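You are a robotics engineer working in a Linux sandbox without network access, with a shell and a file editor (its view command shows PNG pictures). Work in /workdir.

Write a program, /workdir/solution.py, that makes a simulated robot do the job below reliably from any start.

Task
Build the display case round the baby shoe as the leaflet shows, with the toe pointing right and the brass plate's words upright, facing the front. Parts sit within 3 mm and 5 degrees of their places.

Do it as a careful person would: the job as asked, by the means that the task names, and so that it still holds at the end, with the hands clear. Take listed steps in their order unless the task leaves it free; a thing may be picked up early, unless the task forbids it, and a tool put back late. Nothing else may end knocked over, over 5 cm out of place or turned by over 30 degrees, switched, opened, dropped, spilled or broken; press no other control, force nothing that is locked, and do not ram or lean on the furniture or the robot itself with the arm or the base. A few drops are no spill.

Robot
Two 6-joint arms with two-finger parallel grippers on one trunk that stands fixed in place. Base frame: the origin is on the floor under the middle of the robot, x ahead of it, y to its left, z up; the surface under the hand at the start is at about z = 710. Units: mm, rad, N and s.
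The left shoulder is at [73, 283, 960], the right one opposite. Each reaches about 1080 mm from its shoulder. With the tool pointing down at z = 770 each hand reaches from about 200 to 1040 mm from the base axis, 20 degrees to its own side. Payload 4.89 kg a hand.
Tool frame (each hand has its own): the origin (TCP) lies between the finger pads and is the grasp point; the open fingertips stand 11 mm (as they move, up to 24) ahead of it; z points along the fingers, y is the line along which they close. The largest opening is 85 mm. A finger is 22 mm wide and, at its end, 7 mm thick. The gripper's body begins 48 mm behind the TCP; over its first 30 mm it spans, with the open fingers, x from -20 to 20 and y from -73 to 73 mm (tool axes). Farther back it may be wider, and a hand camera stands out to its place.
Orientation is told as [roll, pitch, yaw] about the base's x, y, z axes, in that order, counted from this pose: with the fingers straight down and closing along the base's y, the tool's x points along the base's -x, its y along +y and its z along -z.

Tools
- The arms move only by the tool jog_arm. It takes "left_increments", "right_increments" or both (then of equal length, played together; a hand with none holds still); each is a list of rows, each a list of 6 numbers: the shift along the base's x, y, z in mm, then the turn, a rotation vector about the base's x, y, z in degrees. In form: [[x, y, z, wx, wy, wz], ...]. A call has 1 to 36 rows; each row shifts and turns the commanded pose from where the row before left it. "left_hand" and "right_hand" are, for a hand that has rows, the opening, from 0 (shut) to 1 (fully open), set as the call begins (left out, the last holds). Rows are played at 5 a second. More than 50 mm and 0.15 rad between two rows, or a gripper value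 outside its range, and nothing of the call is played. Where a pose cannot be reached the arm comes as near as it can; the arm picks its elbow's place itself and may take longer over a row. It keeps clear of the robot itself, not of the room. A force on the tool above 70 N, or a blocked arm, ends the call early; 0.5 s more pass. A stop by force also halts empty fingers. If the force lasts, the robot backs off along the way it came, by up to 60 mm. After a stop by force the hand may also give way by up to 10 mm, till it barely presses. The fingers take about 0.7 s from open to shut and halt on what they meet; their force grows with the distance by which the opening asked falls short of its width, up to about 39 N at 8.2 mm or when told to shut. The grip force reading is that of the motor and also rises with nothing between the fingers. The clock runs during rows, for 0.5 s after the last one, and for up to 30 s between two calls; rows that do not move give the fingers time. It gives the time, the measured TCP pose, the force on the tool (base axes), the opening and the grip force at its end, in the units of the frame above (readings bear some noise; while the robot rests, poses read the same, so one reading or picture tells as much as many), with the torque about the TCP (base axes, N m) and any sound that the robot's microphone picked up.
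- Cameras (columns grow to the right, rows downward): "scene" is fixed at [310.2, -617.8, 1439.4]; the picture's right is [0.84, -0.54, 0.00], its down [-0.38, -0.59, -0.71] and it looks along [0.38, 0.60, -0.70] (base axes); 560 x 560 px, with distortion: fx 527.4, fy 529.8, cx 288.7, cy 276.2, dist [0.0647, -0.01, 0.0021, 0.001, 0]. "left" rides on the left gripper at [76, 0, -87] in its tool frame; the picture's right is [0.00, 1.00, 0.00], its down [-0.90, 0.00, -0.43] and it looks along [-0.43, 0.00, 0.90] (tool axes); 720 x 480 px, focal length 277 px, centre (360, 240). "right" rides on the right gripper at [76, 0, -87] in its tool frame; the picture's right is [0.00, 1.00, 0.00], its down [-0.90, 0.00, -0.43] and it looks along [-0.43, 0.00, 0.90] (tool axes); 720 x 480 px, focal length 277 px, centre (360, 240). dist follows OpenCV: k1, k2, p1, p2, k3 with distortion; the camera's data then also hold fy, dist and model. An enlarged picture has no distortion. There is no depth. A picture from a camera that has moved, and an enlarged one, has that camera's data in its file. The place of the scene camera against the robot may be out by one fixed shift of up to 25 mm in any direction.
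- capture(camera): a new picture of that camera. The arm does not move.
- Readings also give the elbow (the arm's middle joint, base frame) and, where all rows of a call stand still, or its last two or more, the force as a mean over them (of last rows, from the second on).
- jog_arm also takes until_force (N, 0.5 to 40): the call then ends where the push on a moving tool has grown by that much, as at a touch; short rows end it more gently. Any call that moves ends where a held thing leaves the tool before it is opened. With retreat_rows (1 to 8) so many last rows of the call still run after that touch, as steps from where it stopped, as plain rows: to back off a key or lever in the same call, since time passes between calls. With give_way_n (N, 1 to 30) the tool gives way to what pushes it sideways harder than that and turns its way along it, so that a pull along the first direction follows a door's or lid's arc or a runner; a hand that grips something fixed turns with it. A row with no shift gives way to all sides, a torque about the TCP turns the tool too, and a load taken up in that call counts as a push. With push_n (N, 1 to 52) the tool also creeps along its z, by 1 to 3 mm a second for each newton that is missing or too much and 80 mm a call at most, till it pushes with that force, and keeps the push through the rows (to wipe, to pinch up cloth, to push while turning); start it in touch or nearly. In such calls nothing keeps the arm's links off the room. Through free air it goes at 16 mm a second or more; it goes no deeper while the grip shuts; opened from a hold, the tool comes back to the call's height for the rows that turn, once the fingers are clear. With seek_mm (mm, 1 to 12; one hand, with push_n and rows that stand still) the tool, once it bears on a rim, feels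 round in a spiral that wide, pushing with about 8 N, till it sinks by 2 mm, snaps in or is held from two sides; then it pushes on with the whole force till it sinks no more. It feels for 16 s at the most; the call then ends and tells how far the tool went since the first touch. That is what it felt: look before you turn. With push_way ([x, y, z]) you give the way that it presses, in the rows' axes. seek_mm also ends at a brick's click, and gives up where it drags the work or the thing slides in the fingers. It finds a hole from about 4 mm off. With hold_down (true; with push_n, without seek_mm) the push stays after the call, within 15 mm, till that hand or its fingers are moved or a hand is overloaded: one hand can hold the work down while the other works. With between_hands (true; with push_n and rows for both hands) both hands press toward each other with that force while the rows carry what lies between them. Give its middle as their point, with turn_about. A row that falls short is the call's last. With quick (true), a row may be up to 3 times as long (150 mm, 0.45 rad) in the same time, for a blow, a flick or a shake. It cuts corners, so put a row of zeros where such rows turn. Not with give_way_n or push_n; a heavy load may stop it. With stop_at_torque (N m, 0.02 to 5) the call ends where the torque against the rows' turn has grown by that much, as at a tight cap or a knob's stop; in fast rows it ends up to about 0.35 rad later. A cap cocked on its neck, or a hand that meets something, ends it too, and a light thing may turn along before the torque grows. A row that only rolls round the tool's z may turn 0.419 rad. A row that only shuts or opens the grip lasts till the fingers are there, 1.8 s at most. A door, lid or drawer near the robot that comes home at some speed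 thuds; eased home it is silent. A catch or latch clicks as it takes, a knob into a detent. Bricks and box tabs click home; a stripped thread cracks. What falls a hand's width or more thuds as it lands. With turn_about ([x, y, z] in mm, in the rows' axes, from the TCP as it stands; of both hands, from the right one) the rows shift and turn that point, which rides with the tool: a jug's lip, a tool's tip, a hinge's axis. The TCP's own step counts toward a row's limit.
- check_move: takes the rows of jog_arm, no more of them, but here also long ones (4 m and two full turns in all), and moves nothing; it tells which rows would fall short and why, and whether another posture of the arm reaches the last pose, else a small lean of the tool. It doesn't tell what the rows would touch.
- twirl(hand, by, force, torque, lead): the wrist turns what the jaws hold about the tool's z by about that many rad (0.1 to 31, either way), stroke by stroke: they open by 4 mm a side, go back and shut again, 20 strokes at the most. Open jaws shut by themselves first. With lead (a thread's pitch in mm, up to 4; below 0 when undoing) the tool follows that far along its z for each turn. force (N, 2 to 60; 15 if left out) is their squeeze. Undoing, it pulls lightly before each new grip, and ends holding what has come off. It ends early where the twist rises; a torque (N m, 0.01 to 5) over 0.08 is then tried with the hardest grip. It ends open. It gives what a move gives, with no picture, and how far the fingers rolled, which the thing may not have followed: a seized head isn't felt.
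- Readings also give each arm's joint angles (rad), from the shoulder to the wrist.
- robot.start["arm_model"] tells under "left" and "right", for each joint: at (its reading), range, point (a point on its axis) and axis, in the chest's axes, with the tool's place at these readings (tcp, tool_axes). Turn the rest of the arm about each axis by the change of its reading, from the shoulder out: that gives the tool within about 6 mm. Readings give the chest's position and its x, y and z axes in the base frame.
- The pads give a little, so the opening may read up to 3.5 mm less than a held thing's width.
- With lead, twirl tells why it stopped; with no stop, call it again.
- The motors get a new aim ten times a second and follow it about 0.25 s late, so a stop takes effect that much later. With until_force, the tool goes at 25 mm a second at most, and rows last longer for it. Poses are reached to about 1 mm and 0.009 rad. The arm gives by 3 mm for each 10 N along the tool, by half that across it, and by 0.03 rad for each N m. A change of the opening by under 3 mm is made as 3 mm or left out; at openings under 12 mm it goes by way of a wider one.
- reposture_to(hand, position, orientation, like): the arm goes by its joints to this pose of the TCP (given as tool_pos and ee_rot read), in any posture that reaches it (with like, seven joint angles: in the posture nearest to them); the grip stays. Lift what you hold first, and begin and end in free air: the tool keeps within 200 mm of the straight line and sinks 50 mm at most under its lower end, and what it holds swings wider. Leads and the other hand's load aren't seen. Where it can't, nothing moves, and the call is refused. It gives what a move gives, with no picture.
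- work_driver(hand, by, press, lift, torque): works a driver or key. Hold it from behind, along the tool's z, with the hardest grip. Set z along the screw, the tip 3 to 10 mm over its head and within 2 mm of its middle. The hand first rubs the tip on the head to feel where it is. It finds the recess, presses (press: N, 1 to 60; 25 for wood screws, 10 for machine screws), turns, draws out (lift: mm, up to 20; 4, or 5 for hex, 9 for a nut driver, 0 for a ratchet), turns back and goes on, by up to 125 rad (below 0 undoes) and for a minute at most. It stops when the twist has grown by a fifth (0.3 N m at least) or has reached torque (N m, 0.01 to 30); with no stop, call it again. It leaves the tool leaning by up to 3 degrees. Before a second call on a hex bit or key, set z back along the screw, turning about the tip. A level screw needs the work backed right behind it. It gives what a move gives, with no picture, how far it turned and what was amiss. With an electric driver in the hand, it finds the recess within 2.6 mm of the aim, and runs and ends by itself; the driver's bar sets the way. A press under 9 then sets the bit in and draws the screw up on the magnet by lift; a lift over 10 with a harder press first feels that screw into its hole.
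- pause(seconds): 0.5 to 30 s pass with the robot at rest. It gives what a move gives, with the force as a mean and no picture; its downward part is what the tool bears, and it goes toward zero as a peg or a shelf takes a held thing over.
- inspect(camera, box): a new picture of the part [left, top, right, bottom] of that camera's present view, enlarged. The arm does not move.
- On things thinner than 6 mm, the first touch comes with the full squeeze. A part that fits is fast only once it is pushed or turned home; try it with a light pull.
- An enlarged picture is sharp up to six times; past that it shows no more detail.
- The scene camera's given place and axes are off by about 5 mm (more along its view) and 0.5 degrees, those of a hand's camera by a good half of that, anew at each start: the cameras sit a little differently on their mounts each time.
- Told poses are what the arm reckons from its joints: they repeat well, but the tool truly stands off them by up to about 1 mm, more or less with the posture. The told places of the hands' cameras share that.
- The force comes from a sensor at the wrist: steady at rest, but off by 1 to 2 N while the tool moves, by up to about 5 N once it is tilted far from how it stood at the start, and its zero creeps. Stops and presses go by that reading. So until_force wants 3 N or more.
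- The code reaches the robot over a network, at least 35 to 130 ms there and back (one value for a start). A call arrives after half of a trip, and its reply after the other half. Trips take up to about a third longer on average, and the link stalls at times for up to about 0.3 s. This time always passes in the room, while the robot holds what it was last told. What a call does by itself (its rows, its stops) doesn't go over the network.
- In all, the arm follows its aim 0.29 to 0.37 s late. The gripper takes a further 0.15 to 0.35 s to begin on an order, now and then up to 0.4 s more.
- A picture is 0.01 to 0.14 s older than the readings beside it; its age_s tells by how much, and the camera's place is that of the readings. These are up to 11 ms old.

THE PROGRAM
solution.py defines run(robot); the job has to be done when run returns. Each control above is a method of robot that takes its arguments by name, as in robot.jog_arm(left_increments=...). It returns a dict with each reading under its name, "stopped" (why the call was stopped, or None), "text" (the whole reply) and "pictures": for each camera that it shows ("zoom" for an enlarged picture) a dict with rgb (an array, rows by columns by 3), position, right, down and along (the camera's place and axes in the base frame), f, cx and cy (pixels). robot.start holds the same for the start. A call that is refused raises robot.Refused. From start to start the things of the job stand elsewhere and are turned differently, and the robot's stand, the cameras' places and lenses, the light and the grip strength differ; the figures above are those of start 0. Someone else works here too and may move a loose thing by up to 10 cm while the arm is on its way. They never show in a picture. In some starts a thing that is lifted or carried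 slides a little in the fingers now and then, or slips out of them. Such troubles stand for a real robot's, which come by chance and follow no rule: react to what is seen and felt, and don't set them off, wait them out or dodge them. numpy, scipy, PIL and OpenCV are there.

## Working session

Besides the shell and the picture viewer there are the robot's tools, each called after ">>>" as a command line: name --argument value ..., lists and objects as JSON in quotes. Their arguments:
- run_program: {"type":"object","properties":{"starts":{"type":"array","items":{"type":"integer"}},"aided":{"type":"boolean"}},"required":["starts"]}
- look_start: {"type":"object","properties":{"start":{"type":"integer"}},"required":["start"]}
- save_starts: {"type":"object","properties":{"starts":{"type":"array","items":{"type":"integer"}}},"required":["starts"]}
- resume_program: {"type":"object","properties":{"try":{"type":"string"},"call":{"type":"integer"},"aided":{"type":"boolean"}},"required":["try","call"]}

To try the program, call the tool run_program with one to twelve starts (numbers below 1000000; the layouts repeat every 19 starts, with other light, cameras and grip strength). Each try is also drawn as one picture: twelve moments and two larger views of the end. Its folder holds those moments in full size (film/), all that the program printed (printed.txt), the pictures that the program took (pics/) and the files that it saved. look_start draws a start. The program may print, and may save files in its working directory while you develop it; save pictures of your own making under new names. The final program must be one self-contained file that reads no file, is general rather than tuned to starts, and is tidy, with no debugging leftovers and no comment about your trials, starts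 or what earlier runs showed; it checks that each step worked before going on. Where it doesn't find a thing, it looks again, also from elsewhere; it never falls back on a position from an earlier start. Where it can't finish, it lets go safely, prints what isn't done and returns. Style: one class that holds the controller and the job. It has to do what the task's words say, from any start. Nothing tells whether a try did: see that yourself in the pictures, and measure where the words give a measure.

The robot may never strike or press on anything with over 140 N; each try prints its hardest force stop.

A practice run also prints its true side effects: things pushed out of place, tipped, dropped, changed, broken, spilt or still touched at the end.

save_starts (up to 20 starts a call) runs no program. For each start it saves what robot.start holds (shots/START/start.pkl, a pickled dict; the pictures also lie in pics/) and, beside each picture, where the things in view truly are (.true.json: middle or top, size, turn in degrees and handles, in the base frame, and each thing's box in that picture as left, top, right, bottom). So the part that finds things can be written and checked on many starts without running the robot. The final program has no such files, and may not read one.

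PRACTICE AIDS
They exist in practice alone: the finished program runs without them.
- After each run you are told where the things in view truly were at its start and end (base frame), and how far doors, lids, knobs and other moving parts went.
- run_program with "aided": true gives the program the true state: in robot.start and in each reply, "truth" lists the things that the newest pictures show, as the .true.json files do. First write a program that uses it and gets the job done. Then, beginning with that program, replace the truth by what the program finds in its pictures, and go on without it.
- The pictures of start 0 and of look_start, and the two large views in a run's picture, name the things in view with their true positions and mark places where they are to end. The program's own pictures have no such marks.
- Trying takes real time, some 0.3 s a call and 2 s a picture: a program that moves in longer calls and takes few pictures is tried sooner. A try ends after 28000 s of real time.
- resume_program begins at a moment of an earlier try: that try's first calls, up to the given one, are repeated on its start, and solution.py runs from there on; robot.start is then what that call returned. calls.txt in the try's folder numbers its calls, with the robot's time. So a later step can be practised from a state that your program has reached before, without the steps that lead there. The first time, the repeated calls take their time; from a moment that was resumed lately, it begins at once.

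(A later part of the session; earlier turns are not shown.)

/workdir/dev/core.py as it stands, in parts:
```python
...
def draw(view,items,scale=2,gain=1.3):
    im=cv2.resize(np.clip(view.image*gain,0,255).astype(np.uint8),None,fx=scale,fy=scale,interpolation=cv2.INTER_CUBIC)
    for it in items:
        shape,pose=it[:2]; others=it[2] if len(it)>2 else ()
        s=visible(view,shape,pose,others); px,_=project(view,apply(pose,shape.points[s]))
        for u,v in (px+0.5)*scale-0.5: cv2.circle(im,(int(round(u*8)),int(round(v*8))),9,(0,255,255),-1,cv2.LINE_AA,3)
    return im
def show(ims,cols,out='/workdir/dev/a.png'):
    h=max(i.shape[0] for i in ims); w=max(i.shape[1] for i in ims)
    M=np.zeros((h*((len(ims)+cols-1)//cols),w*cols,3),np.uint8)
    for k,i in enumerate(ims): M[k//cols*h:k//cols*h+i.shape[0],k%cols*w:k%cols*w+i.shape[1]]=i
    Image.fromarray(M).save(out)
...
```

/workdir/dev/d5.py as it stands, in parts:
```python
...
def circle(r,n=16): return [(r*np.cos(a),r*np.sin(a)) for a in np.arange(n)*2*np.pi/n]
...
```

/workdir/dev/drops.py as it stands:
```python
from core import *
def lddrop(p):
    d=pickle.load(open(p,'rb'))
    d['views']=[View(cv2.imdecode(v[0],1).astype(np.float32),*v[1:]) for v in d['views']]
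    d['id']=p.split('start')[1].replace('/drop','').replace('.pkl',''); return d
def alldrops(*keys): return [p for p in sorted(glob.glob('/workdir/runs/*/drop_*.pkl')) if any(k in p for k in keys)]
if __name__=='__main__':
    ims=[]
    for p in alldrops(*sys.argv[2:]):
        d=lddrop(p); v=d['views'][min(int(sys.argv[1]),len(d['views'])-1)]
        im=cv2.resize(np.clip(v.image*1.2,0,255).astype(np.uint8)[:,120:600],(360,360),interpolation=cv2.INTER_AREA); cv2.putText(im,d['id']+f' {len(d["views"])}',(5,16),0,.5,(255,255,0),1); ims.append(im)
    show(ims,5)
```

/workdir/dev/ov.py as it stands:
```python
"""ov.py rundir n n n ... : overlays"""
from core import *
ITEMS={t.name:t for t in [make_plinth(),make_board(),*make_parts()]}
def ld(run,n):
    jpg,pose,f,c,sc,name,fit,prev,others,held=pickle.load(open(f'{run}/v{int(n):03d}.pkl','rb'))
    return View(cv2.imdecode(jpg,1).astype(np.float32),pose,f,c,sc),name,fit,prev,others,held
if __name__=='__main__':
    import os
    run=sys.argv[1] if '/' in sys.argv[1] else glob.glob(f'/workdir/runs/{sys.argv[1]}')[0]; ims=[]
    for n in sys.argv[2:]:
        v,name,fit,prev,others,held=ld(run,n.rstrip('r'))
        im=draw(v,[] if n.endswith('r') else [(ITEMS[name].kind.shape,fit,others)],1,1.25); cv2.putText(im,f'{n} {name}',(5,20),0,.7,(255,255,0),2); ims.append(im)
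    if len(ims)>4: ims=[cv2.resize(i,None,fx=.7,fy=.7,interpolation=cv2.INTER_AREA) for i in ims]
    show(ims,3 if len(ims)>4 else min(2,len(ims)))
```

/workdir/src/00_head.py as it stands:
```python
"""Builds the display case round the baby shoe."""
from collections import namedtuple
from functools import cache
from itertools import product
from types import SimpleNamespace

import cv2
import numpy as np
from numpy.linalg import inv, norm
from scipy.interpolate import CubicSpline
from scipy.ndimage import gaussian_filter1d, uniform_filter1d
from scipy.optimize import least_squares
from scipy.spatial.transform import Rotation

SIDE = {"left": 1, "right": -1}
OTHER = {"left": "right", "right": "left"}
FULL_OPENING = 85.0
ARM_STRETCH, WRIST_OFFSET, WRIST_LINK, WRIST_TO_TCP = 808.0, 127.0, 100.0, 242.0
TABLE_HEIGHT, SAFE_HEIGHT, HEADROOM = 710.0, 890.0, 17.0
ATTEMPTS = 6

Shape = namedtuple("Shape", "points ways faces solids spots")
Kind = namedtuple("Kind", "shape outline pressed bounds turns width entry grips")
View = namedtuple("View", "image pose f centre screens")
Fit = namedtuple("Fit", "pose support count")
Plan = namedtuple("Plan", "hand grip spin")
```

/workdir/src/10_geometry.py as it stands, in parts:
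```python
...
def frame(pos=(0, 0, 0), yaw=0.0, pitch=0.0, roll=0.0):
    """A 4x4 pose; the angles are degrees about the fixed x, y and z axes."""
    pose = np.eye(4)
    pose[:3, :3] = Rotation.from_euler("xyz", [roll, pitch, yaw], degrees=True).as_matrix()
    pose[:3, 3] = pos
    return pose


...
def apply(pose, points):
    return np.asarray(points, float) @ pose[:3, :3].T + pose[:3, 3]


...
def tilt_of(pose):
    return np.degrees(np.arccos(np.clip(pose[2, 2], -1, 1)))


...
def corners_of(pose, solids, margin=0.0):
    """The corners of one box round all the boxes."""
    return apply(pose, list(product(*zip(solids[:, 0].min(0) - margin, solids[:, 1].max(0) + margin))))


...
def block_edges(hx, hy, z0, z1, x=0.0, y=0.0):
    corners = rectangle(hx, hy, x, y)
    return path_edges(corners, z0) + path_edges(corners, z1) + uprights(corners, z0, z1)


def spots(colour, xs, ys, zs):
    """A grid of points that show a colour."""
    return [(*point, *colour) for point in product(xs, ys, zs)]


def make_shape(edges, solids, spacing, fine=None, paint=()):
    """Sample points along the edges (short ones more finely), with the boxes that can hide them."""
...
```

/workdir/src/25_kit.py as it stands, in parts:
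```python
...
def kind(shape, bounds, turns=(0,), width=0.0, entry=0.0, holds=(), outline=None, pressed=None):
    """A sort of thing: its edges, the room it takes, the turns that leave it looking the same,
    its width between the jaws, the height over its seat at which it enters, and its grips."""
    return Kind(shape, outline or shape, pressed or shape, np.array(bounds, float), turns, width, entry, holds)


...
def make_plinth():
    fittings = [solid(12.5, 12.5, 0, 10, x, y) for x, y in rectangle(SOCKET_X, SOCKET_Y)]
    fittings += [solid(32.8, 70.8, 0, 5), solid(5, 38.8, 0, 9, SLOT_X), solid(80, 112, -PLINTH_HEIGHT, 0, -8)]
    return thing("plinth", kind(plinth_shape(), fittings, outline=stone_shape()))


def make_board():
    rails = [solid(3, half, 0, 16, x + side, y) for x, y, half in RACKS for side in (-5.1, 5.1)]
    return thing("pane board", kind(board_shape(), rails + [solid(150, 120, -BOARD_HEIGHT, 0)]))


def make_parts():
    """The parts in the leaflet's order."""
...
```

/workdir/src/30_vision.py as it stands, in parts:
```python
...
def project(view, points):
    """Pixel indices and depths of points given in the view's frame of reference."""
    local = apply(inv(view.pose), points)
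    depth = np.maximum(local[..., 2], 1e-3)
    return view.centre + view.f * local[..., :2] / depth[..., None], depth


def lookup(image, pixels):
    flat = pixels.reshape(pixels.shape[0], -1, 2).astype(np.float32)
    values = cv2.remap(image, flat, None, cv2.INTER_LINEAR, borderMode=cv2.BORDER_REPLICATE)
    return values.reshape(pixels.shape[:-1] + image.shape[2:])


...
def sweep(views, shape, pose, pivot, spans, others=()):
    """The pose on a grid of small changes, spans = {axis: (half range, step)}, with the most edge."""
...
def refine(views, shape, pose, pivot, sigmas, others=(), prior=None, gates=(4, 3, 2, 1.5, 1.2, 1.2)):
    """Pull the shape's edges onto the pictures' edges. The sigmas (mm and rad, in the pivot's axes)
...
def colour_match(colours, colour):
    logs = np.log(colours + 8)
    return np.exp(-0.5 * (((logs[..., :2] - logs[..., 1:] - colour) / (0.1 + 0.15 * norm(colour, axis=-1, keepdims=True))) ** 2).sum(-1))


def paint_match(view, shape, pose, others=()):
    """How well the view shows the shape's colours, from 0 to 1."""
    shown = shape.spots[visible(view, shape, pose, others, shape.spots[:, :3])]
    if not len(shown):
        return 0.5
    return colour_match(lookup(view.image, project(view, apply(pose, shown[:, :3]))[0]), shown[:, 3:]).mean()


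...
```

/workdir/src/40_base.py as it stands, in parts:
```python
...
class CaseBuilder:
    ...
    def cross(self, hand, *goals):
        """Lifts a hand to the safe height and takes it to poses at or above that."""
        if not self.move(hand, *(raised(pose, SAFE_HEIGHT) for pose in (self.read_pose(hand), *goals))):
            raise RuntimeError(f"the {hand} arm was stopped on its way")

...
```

View /workdir/dev/a.png

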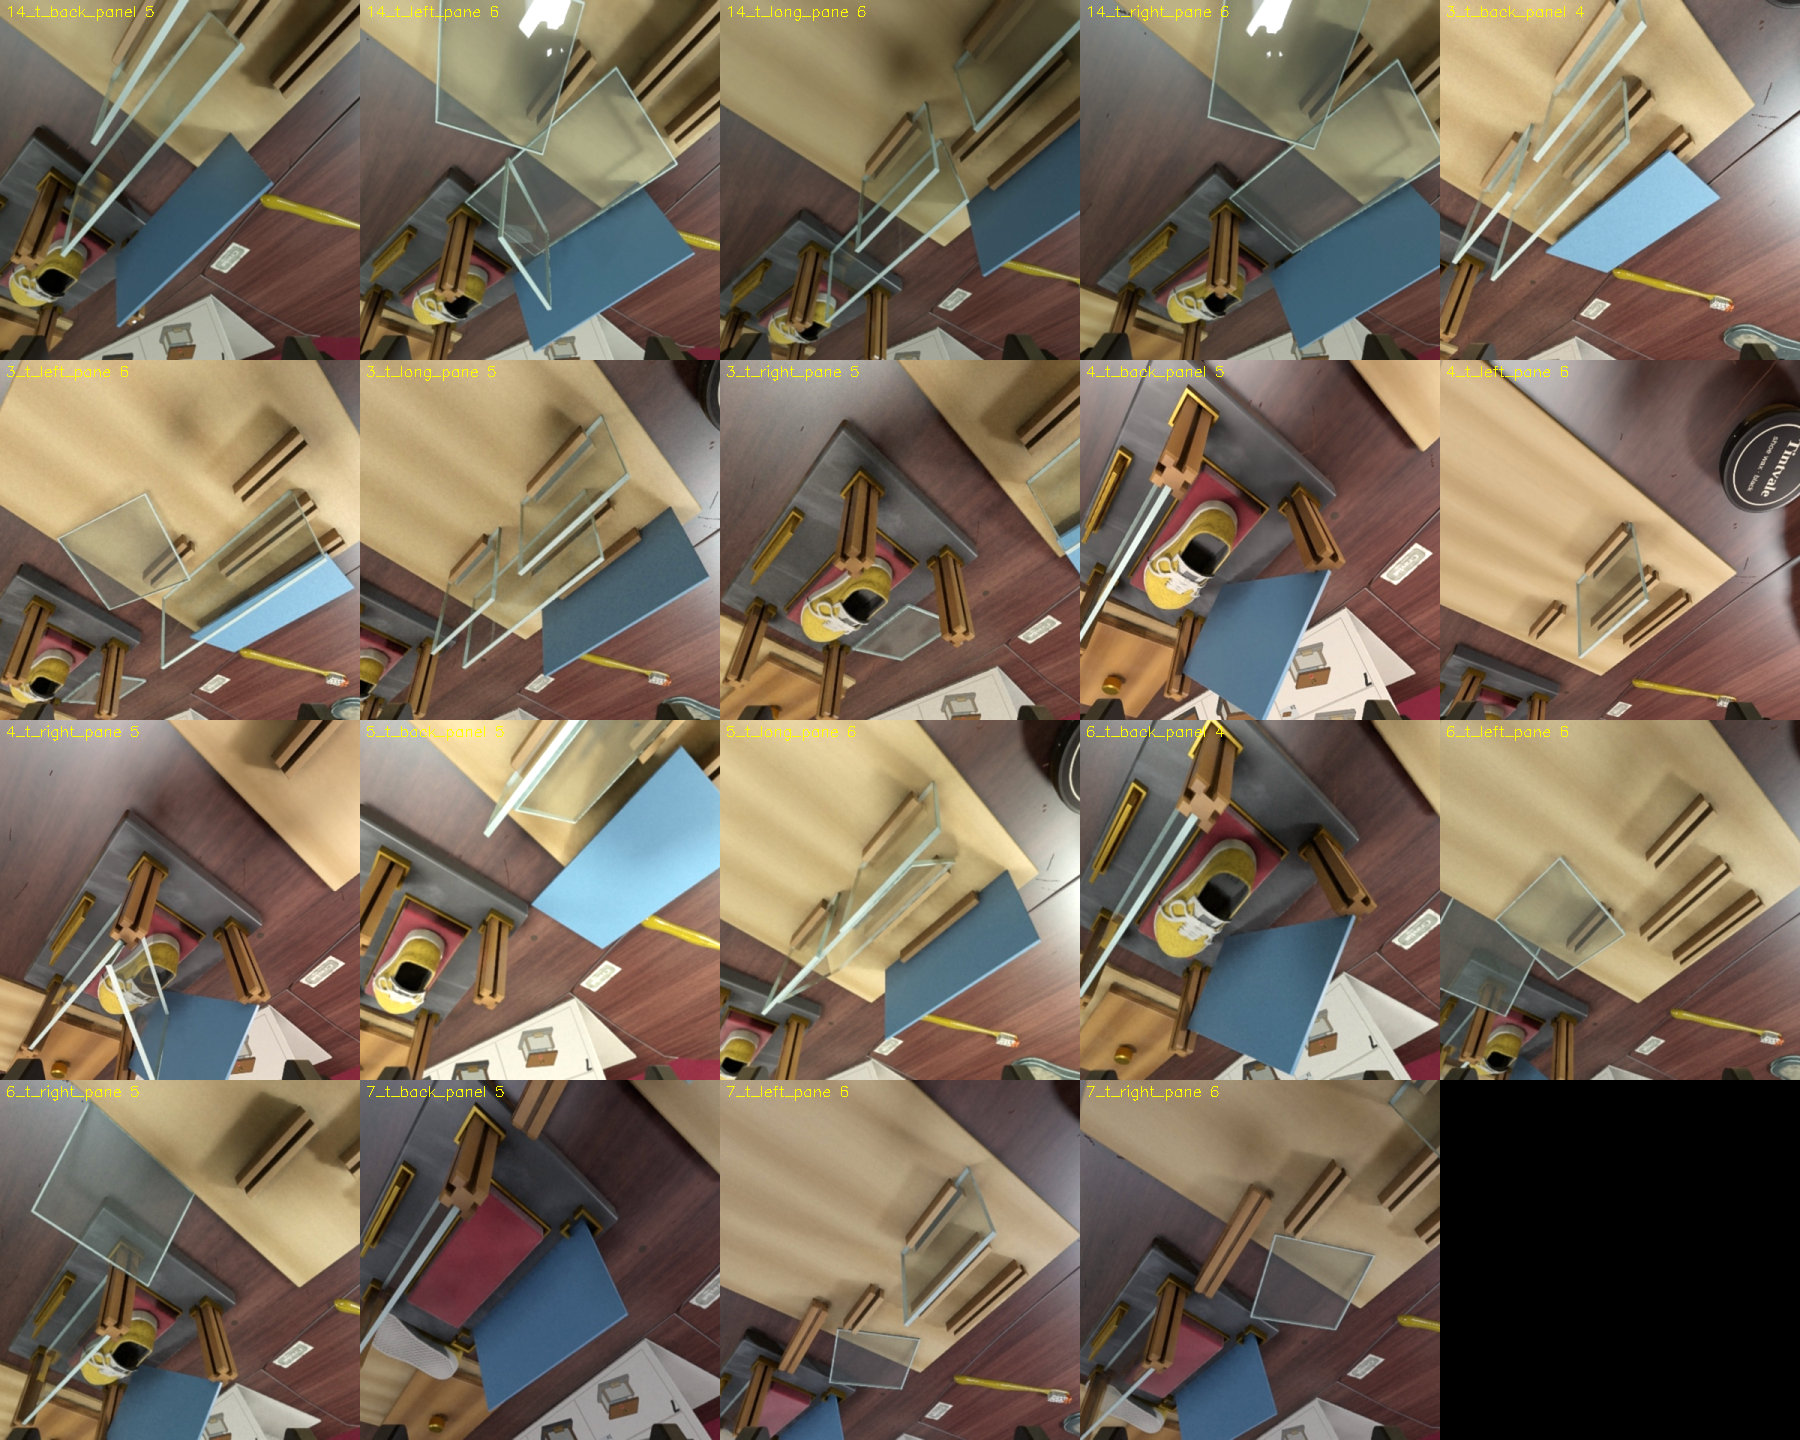

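```bash
cd /workdir/dev && sed -i 's/\[:,120:600\],(360,360)/[40:440,160:560],(250,250)/; s/show(ims,5)/show(ims,7)/; s/0,.5,(255/0,.42,(255/' drops.py && python drops.py 2 plate shoe lid pad && cp a.png b.png && python drops.py 2 post
```

```text
(no output)
```

View /workdir/dev/b.png

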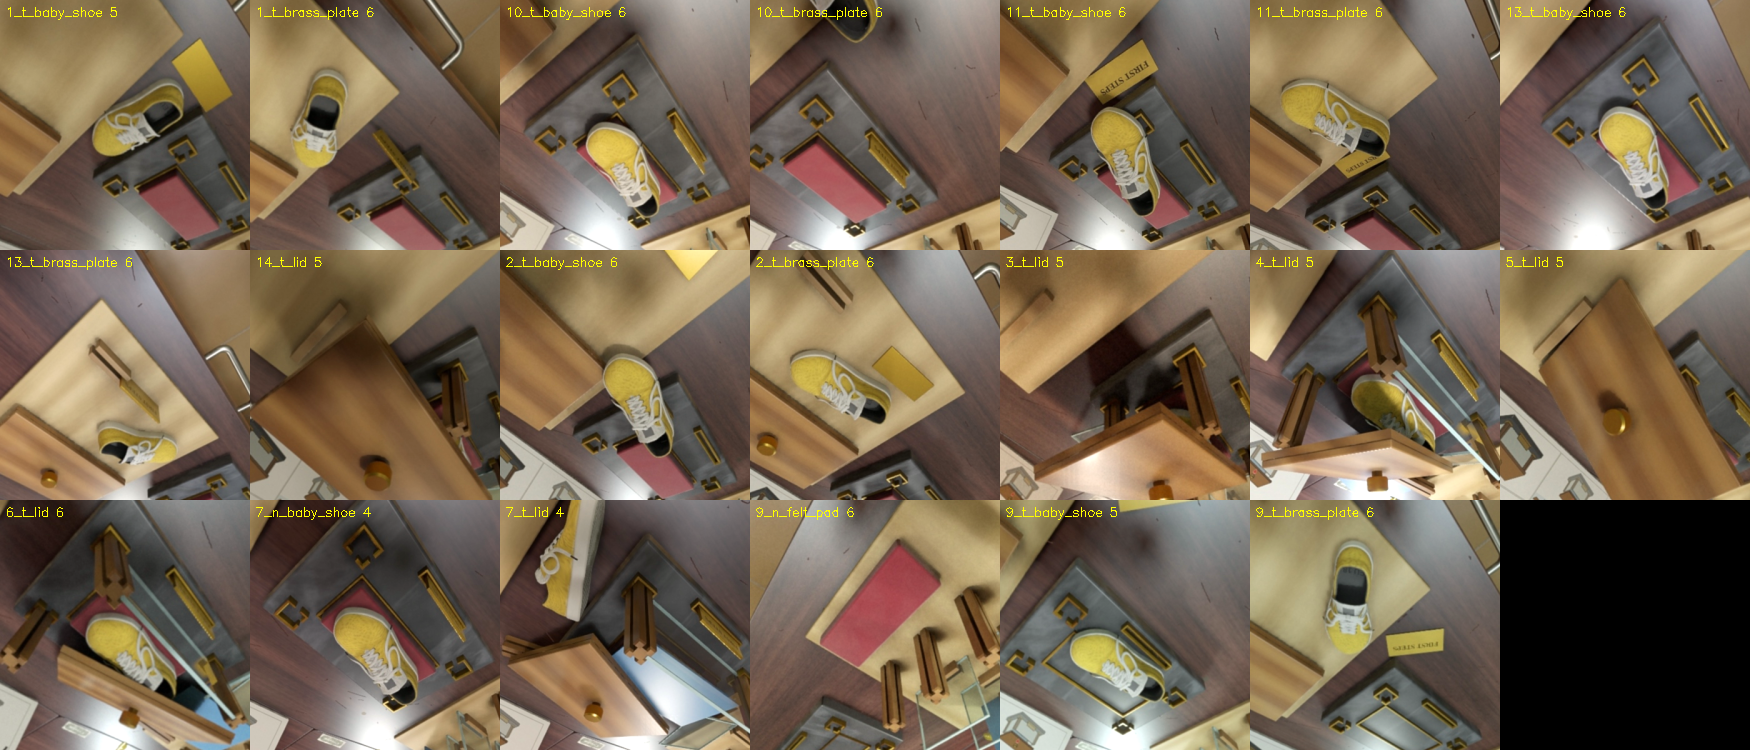

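View /workdir/dev/a.png

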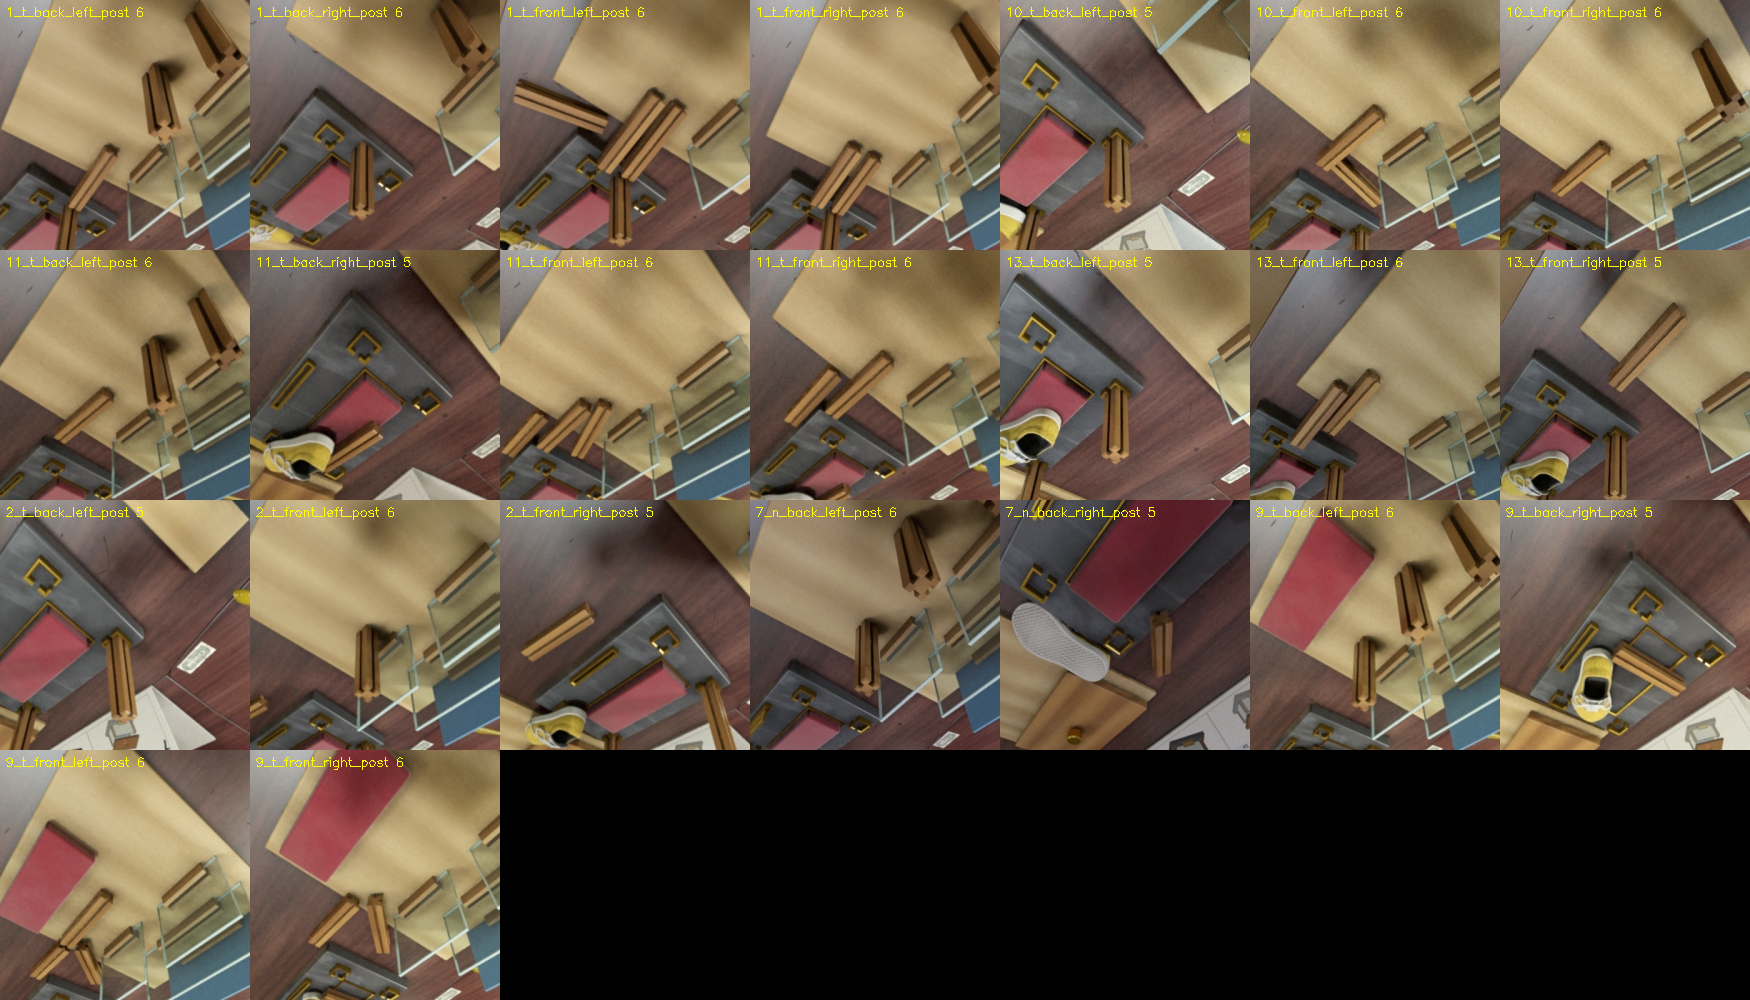

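```bash
cd /workdir/dev && cat > d12.py <<'E'
from drops import *
# where the words are on the plate
from ov import ld
import re
ims=[]
for run in ('018_start14','018_start5'):
    log=open(f'/workdir/runs/{run}/log.txt').read()
    n=re.findall(r'#(\d+) ok  brass plate',log)
    for k in (n[0],n[-1]):
        v,name,fit,prev,others,held=ld('/workdir/runs/'+run,k)
        ys,zs=np.meshgrid(np.arange(38,-38,-.1),np.arange(35,-3,-.1))
        im=lookup(v.image,project(v,apply(fit,np.dstack([np.full_like(ys,-1.5),ys,zs])))[0])
        ims.append(np.clip(im*1.6,0,255).astype(np.uint8))
show(ims,2)
d=lddrop(alldrops('start11/drop_t_brass')[0]); print([t for t in d['truth'] if 'plate' in t['name']]); print([round(v.f) for v in d['views']])
E
python d12.py
```

```text
[{'name': 'brass plate', 'centre': [724.0, -126.0, 711.0], 'size': [70.0, 3.0, 32.0], 'yaw': -8.0, 'tilt': 90, 'foot_top_z': [710.0, 713.0]}]
[443, 446, 446, 456, 443, 459]
```

View /workdir/dev/a.png

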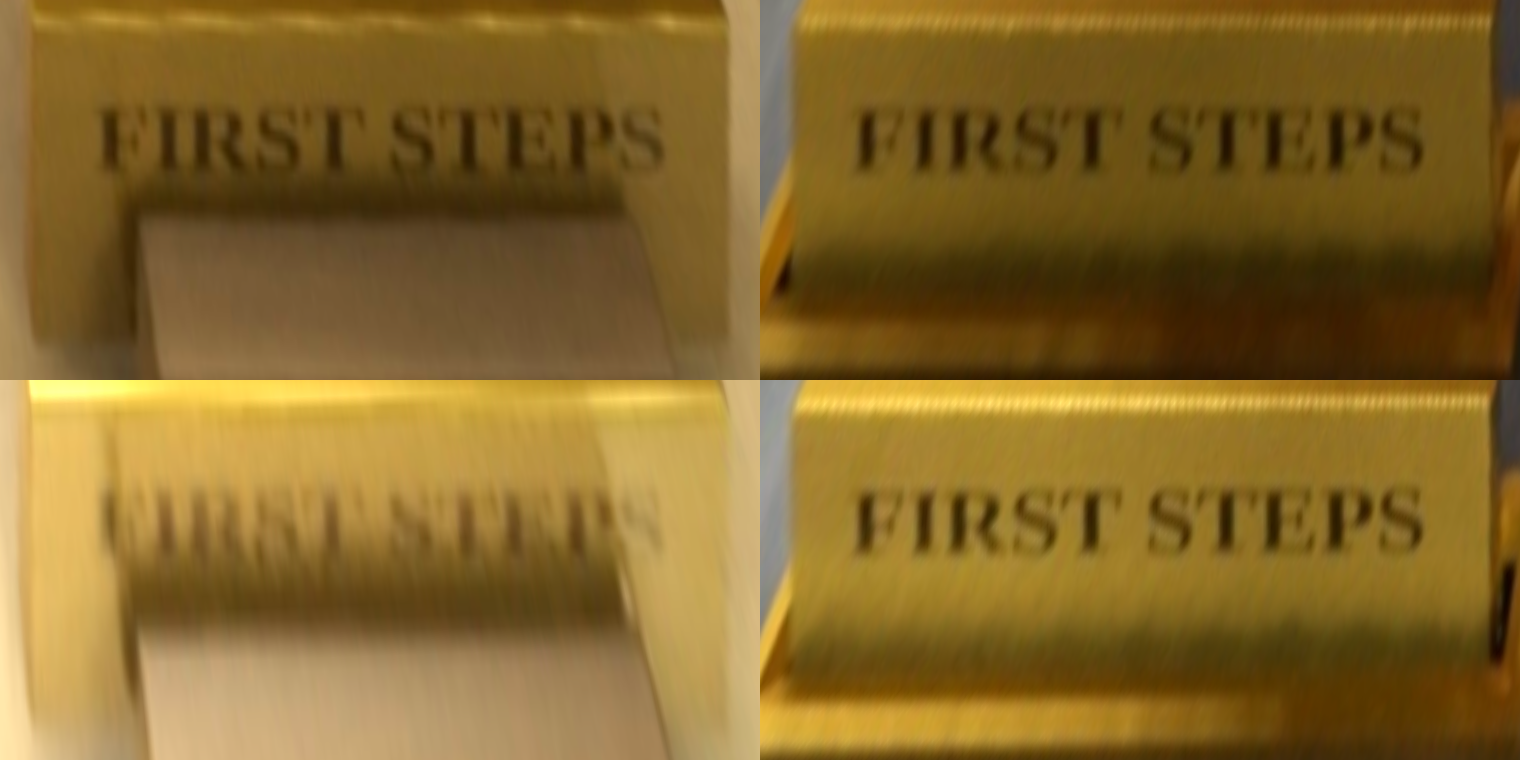

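```bash
cd /workdir && cat > src/35_locate.py <<'E'
def edges_in_space(views, points):
    """For each point, how well the views agree that an edge runs through it, and the way that edge runs.
    An edge in a picture spans a plane with the eye; the planes of a real edge meet in one line."""
    upper = np.triu_indices(3)
    total = np.zeros((*points.shape[:-1], 6), np.float32)
    for view in views:
        down, right = np.gradient(np.log(view.image + 25), axis=(0, 1))
        rows, columns = np.indices(view.image.shape[:2])[..., None]
        normals = np.stack([right, down, -(right * (columns - view.centre[0]) + down * (rows - view.centre[1])) / view.f], -1)
        normals = (normals @ view.pose[:3, :3].T).astype(np.float32)
        planes = cv2.GaussianBlur((normals[..., upper[0]] * normals[..., upper[1]]).sum(2), (0, 0), 1.0)
        planes /= planes[..., [0, 3, 5]].sum(2, keepdims=True) + EDGE_FLOOR ** 2
        planes[[0, -1]] = planes[:, [0, -1]] = 0
        pixels = project(view, points)[0]
        total += np.concatenate([lookup(half, pixels) for half in np.dsplit(planes, 2)], -1)
    likely = total[..., [0, 3, 5]].sum(-1) > 1.8
    tensors = np.zeros((likely.sum(), 3, 3))
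    tensors[:, *upper] = total[likely]
    values, vectors = np.linalg.eigh(tensors, "U")
    strength, ways = np.zeros(points.shape[:-1]), np.zeros(points.shape, np.float32)
    strength[likely], ways[likely] = values @ [-SPREAD, 1, 1], vectors[:, :, 0]
    return strength, ways

EDGE_FLOOR, SPREAD, LEVEL = 0.05, 6, 0.52

def hunt(views, shape, centre, reach, taken, count=12, step=2.0):
    """The likeliest poses of a shape that may lie any way round, within reach of the centre. Edges of the
    shape are laid on edges found in space, outside the boxes that are taken, and the best tries are honed."""
    ticks = np.arange(-reach, reach, step)
    points = np.stack(np.meshgrid(centre[0] + ticks, centre[1] + ticks, TABLE_HEIGHT + np.arange(2, 200, step), indexing="ij"), -1)
    strength, ways = edges_in_space(views, points)
    found = (strength > LEVEL * len(views)) & (strength > 0.9 * maximum_filter(strength, 3))
    for pose, boxes in taken:
        local = apply(inv(pose), points[found])[:, None]
        found[found] = ~((local > boxes[:, 0] - 1.8) & (local < boxes[:, 1] + 1.8)).all(2).any(1)
    if not found.any():
        return []
    distance, nearest = distance_transform_edt(~found, step, return_indices=True)
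    field = ways[tuple(nearest)] * np.exp(-distance / 24)[..., None].astype(np.float32)
    field[[0, -1]] = field[:, [0, -1]] = field[:, :, -1] = 0
    chance = np.random.default_rng(0)
    some = chance.permutation(len(shape.points))[:64]

    def rate(turns, places):
        cells = (shape.points[some] @ turns.mT + places[:, None] - points[0, 0, 0]) / step
        near = field[tuple(np.clip(np.rint(cells).astype(int), 0, np.array(found.shape) - 1).transpose(2, 0, 1))]
        return ((near * (shape.ways[some] @ turns.mT)).sum(2) ** 6).mean(1) * (cells[..., 2].min(1) > -5)

    def along(directions):
        across = np.cross(directions, chance.normal(size=directions.shape))
        across /= norm(across, axis=1, keepdims=True)
        return np.stack([directions, across, np.cross(directions, across)], 2)

    tries = []
    for _ in range(40):
        ours, theirs = chance.integers(len(shape.points), size=10000), chance.integers(found.sum(), size=10000)
        turns = along(ways[found][theirs] * chance.choice([-1, 1], (10000, 1))) @ along(shape.ways[ours]).mT
        places = points[found][theirs] - (turns @ shape.points[ours, :, None])[..., 0]
        tries += [(turns[k], places[k]) for k in np.argsort(rate(turns, places))[-25:]]
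    turns, places = map(np.array, zip(*tries))
    middle = shape.points.mean(0)
    radius = norm(shape.points - middle, axis=1).max()
    rates = rate(turns, places)
    for size in np.linspace(3, 0.7, 100):
        new_turns = Rotation.from_rotvec(chance.normal(0, 1.5 * size / radius, places.shape)).as_matrix() @ turns
        new_places = places + (turns - new_turns) @ middle + chance.normal(0, size, places.shape)
        new_rates = rate(new_turns, new_places)
        better = new_rates > rates
        turns[better], places[better], rates[better] = new_turns[better], new_places[better], new_rates[better]
    poses = []
    while len(poses) < count and rates.max() > 0:
        best = rates.argmax()
        poses.append(np.r_[np.c_[turns[best], places[best]], [[0, 0, 0, 1]]])
        middles = places + turns @ middle
        alike = np.abs(np.einsum("nij,ij->nj", turns, turns[best])).min(1) > 0.97
        DEBUG.append(rates[best])
        rates[alike & (norm(middles - middles[best], axis=1) < 8)] = 0
    DEBUG.append(points[found])
    return poses

DEBUG = []

E
sed -i 's/from scipy.ndimage import gaussian_filter1d, uniform_filter1d/from scipy.ndimage import distance_transform_edt, gaussian_filter1d, maximum_filter, uniform_filter1d/' src/00_head.py
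python -c "import numpy,cv2,scipy;print(numpy.__version__,cv2.__version__,scipy.__version__)"
cat > dev/t_hunt.py <<'E'
from drops import *
import time
ITEMS={t.name:t for t in [make_plinth(),make_board(),*make_parts()]}
OUT={'post':make_shape(block_edges(9,9,0,100),[],4.0),'pane':None}
def outline(it):
    if 'post' in it.name: return OUT['post']
    if 'pane' in it.name or 'plate' in it.name:
        b=it.kind.bounds[0]; return make_shape(block_edges(1.5,b[1,1],0,b[1,2]),[],3.0)
    return it.kind.shape
TN={'post':'corner post','right pane':'short pane','left pane':'short pane'}
def true_of(d):
    nm=next((v for k,v in TN.items() if k in d['name']),d['name'])
    kn=[apply(p,ITEMS[n].kind.bounds[0].mean(0)) for n,p in d['things'].items() if ITEMS[n].kind is ITEMS[d['name']].kind]
    return [t for t in d['truth'] if t['name']==nm and all(norm(np.array(t['centre'])-k)>6 for k in kn)]
if __name__=='__main__':
  ims=[]
  for p in alldrops(*sys.argv[1:]):
    d=lddrop(p); it=ITEMS[d['name']]; V=d['views']; t0=time.time(); DEBUG.clear()
    taken=[(q,ITEMS[n].kind.bounds) for n,q in d['things'].items()]
    poses=hunt(V,outline(it),d['where'][:3,3],170,taken)
    mid=corners_of(np.eye(4),it.kind.bounds).mean(0); T=true_of(d)
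    e=[min([norm(apply(q,mid)-t['centre']) for t in T] or [99]) for q in poses]
    print(d['id'],f'{time.time()-t0:.0f}s n={len(DEBUG[-1])}',' '.join(f'{r:.2f}/{x:.0f}' for r,x in list(zip(DEBUG[:-1],e))[:7]),flush=True)
    im=draw(V[0],[(outline(it),poses[0])],1,1.0)
    for u,v in project(V[0],DEBUG[-1])[0]: cv2.circle(im,(int(u),int(v)),0,(255,0,0),-1)
    ims.append(im[:,100:620])
  show(ims[:6],3)
E
cd dev && python t_hunt.py t3/drop_t_left t3/drop_t_right t1/drop_t_baby t1/drop_t_back_left t2/drop_t_brass t4/drop_t_lid
```

```text
2.3.5 4.12.0 1.16.1
1_t_baby_shoe 8s n=12879 0.36/16 0.33/16 0.32/15 0.32/25 0.32/4 0.32/138 0.31/42
1_t_back_left_post 8s n=16435 0.60/3 0.57/3 0.56/1 0.55/4 0.53/9 0.51/9 0.51/6
2_t_brass_plate 8s n=9506 0.76/1 0.59/137 0.57/54 0.53/139 0.53/45 0.51/176 0.51/43
3_t_left_pane 8s n=16025 0.75/1 0.58/84 0.58/124 0.52/122 0.51/127 0.50/111 0.50/7
3_t_right_pane 8s n=32893 0.66/1 0.55/8 0.53/3 0.51/7 0.48/14 0.45/24 0.44/12
4_t_lid 8s n=32813 0.47/99 0.39/99 0.34/99 0.33/99 0.33/99 0.32/99 0.32/99
```

View /workdir/dev/a.png

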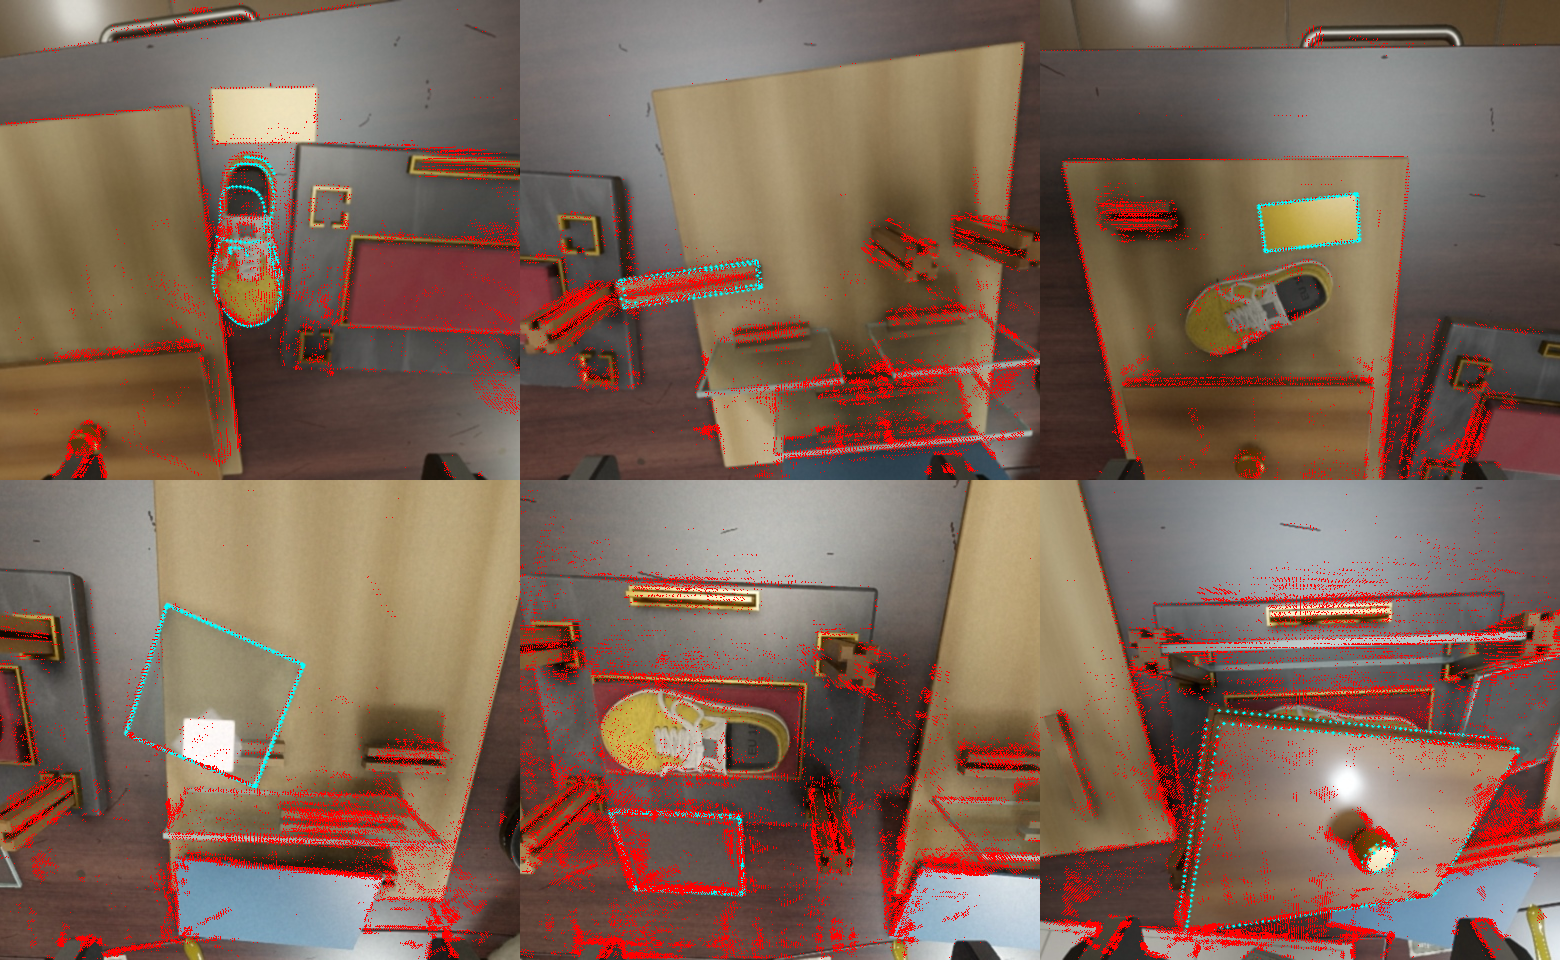

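```bash
cd /workdir && python - <<'E'
p='src/35_locate.py'; s=open(p).read()
s=s.replace('''    def rate(turns, places):
        cells =''','''    def edge_rate(turns, places):
        cells =''')
s=s.replace('''    def along(directions):''','''    def rate(turns, places):
        painted = shape.spots[:, :3] @ turns.mT + places[:, None]
        paint = [colour_match(lookup(view.image, project(view, painted)[0]), shape.spots[:, 3:]) for view in views]
        return edge_rate(turns, places) * (0.5 + np.mean(paint, (0, 2)))

    def along(directions):''')
s=s.replace('''        tries += [(turns[k], places[k]) for k in np.argsort(rate(turns, places))[-25:]]
''','''        good = np.argsort(edge_rate(turns, places))[-400:]
        tries += [(turns[k], places[k]) for k in good[np.argsort(rate(turns[good], places[good]))[-20:]]]
''')
s=s.replace('DEBUG = []','''def hone(views, shape, pose, others=()):
    """Fits a shape that may be a few mm and degrees off in any way."""
    pivot = frame(shape.points.mean(0))
    arms = np.abs(apply(inv(pivot), shape.points)).max(0)
    turns = 3 / np.sqrt((arms ** 2).sum() - arms ** 2)
    fit = Fit(pose, 0.0, 0)
    for _ in range(2):
        for axis in np.argsort(arms):
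            spans = {other + 3: (turns[other], turns[other] / 6) for other in range(3) if other != axis}
            pose = sweep(views, shape, pose, pivot, {axis: (6, 0.5), **spans}, others)
        new = refine(views, shape, pose, pivot, np.r_[4, 4, 4, turns], others)
        fit, pose = max(fit, new, key=lambda f: f.support), new.pose
    return fit


DEBUG = []''')
open(p,'w').write(s)
E
cat > dev/t_hunt.py <<'E'
from drops import *
import time
ITEMS={t.name:t for t in [make_plinth(),make_board(),*make_parts()]}
def outline(it):
    b=it.kind.bounds[0]
    if 'post' in it.name or 'pane' in it.name or 'plate' in it.name: return make_shape(block_edges(b[1,0],b[1,1],0,b[1,2]),[],3.0,paint=it.kind.shape.spots)
    return it.kind.shape
TN={'post':'corner post','right pane':'short pane','left pane':'short pane','lid':'case lid'}
def true_of(d):
    nm=next((v for k,v in TN.items() if k in d['name']),d['name'])
    kn=[apply(p,ITEMS[n].kind.bounds[0].mean(0)) for n,p in d['things'].items() if ITEMS[n].kind is ITEMS[d['name']].kind]
    return [t for t in d['truth'] if t['name']==nm and all(norm(np.array(t['centre'])-k)>6 for k in kn)]
def one(p):
    d=lddrop(p); it=ITEMS[d['name']]; V=d['views']; t0=time.time(); DEBUG.clear()
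    taken=[(q,ITEMS[n].kind.bounds) for n,q in d['things'].items()]
    others=[(q,ITEMS[n].kind.shape.solids) for n,q in d['things'].items() if n!='pane board']
    poses=hunt(V,outline(it),d['where'][:3,3],170,taken,8); t1=time.time()
    fits=[hone(V,it.kind.shape,q,others) for q in poses]
    mid=corners_of(np.eye(4),it.kind.bounds).mean(0); T=true_of(d); R=[]
    for k,f in enumerate(fits):
        t=min(T,key=lambda t:norm(apply(f.pose,mid)-t['centre'])) if T else dict(centre=[0,0,0],tilt=0)
        R.append((f.support,f.count,np.mean([paint_match(v,it.kind.shape,f.pose,others) for v in V]),norm(apply(f.pose,mid)-t['centre']),tilt_of(f.pose),t.get('tilt',0),k,DEBUG[k]))
    o=sorted(range(len(R)),key=lambda k:-R[k][0]); pickle.dump((fits,R),open('/workdir/dev/fits/'+d['id']+'.pkl','wb'))
    b=R[o[0]]; w=next((R[k] for k in o if R[k][3]>5),None)
    return f"{d['id']:24s} {t1-t0:.0f}+{time.time()-t1:.0f}s best s%.2f n%d p%.2f e%.1f t%.0f/%d k%d r%.2f"%b+('' if w is None else ' | wrong s%.2f n%d p%.2f e%.0f'%w[:4])
if __name__=='__main__':
    import multiprocessing as mp,os; os.makedirs('fits',exist_ok=True)
    with mp.Pool(2) as pool:
        for r in pool.imap(one,alldrops(*sys.argv[1:])): print(r,flush=True)
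E
cd dev && OMP_NUM_THREADS=1 OPENBLAS_NUM_THREADS=1 timeout 570 python t_hunt.py pane shoe plate lid pad
```

```text
1_t_baby_shoe            9+4s best s0.98 n734 p0.80 e0.6 t1/0 k0 r0.44 | wrong s0.69 n799 p0.51 e17
1_t_brass_plate          9+3s best s0.97 n669 p0.79 e0.9 t28/28 k0 r0.80 | wrong s0.69 n649 p0.63 e14
10_t_baby_shoe           10+4s best s0.98 n862 p0.83 e0.3 t0/0 k4 r0.34 | wrong s0.74 n852 p0.74 e6
10_t_brass_plate         9+3s best s0.98 n531 p0.69 e1.7 t8/0 k4 r0.47 | wrong s0.77 n522 p0.69 e7
11_t_baby_shoe           10+4s best s1.00 n888 p0.81 e0.1 t14/14 k0 r0.48 | wrong s0.85 n913 p0.85 e5
11_t_brass_plate         10+3s best s0.97 n564 p0.69 e0.3 t90/90 k1 r0.60 | wrong s0.73 n575 p0.42 e29
13_t_baby_shoe           10+4s best s0.97 n862 p0.74 e0.7 t0/0 k0 r0.48 | wrong s0.77 n735 p0.69 e6
13_t_brass_plate         9+4s best s0.93 n655 p0.55 e0.4 t0/0 k4 r0.39 | wrong s0.73 n655 p0.45 e16
14_t_back_panel          10+6s best s0.97 n1196 p0.10 e82.1 t6/11 k6 r0.44 | wrong s0.97 n1196 p0.10 e82
14_t_left_pane           10+7s best s0.99 n1486 p0.50 e1.0 t83/95 k1 r0.98 | wrong s0.70 n1597 p0.50 e84
14_t_lid                 9+5s best s0.98 n1200 p0.84 e0.9 t9/9 k0 r0.57 | wrong s0.98 n1040 p0.50 e24
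14_t_long_pane           10+9s best s0.98 n2080 p0.50 e0.7 t6/6 k0 r1.13 | wrong s0.77 n1899 p0.50 e18
14_t_right_pane          9+7s best s0.99 n1480 p0.50 e1.6 t83/95 k0 r1.02 | wrong s0.77 n1510 p0.50 e102
2_t_baby_shoe            10+4s best s0.99 n861 p0.84 e0.7 t7/7 k0 r0.50 | wrong s0.81 n560 p0.50 e29
2_t_brass_plate          10+4s best s1.00 n656 p0.72 e0.5 t90/90 k2 r0.51 | wrong s0.60 n659 p0.60 e11
3_t_back_panel           10+5s best s0.92 n1030 p0.56 e1.3 t71/109 k0 r0.86 | wrong s0.72 n987 p0.06 e90
3_t_left_pane            10+7s best s0.99 n1606 p0.50 e1.8 t93/94 k0 r0.87 | wrong s0.83 n1553 p0.50 e82
3_t_lid                  9+5s best s0.96 n1263 p0.75 e1.7 t19/19 k0 r0.62 | wrong s0.95 n1095 p0.50 e24
3_t_long_pane            10+8s best s0.99 n1763 p0.50 e1.8 t0/0 k0 r0.91 | wrong s0.67 n1685 p0.50 e10
3_t_right_pane           10+6s best s0.98 n1185 p0.50 e1.6 t90/90 k0 r0.79 | wrong s0.79 n1242 p0.50 e6
4_t_back_panel           10+5s best s1.00 n1010 p0.74 e1.1 t40/41 k0 r0.70 | wrong s0.74 n1032 p0.70 e11
4_t_left_pane            9+7s best s0.94 n1517 p0.50 e0.6 t6/6 k0 r0.80 | wrong s0.75 n1515 p0.50 e7
4_t_lid                  10+5s best s0.97 n1225 p0.42 e0.8 t30/31 k2 r0.34 | wrong s0.96 n1082 p0.50 e23
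4_t_right_pane           10+6s best s0.92 n1128 p0.50 e0.9 t22/22 k0 r0.84 | wrong s0.75 n1156 p0.50 e7
5_t_back_panel           10+5s best s0.96 n1110 p0.68 e0.8 t90/90 k0 r0.72 | wrong s0.63 n1073 p0.52 e25
5_t_lid                  9+5s best s0.95 n1169 p0.86 e1.4 t44/44 k0 r0.72 | wrong s0.94 n1011 p0.50 e24
5_t_long_pane            9+9s best s0.92 n2105 p0.50 e0.6 t35/35 k0 r0.84 | wrong s0.62 n1963 p0.50 e34
6_t_back_panel           9+4s best s1.00 n861 p0.71 e1.5 t39/39 k0 r0.64 | wrong s0.70 n768 p0.64 e18
6_t_left_pane            9+6s best s0.99 n1607 p0.50 e1.5 t92/92 k0 r1.22 | wrong s0.61 n1275 p0.50 e10
6_t_lid                  10+6s best s0.95 n1362 p0.64 e1.1 t38/38 k1 r0.48 | wrong s0.95 n1194 p0.46 e24
6_t_right_pane           9+6s best s0.95 n1207 p0.50 e1.7 t90/90 k4 r0.52 | wrong s0.60 n1207 p0.50 e8
7_n_baby_shoe            9+3s best s0.98 n588 p0.86 e1.8 t0/0 k0 r0.53 | wrong s0.64 n551 p0.55 e15
7_t_back_panel           10+5s best s0.98 n1019 p0.84 e1.3 t18/18 k2 r0.51 | wrong s0.79 n1238 p0.85 e8
7_t_left_pane            9+6s best s1.00 n1501 p0.50 e1.8 t94/93 k0 r1.08 | wrong s0.75 n1387 p0.50 e7
7_t_lid                  9+4s best s0.97 n945 p0.50 e24.9 t164/16 k0 r0.60 | wrong s0.97 n945 p0.50 e25
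7_t_right_pane           9+6s best s1.00 n1601 p0.50 e1.7 t86/93 k0 r1.14 | wrong s0.66 n1542 p0.50 e8
9_n_felt_pad             10+5s best s0.92 n1078 p0.87 e0.8 t176/0 k0 r0.75 | wrong s0.64 n1078 p0.72 e16
9_t_baby_shoe            9+4s best s0.97 n721 p0.64 e0.7 t8/9 k3 r0.32 | wrong s0.77 n687 p0.62 e8
9_t_brass_plate          9+3s best s0.98 n646 p0.42 e0.8 t89/90 k0 r0.79 | wrong s0.69 n642 p0.36 e12
```

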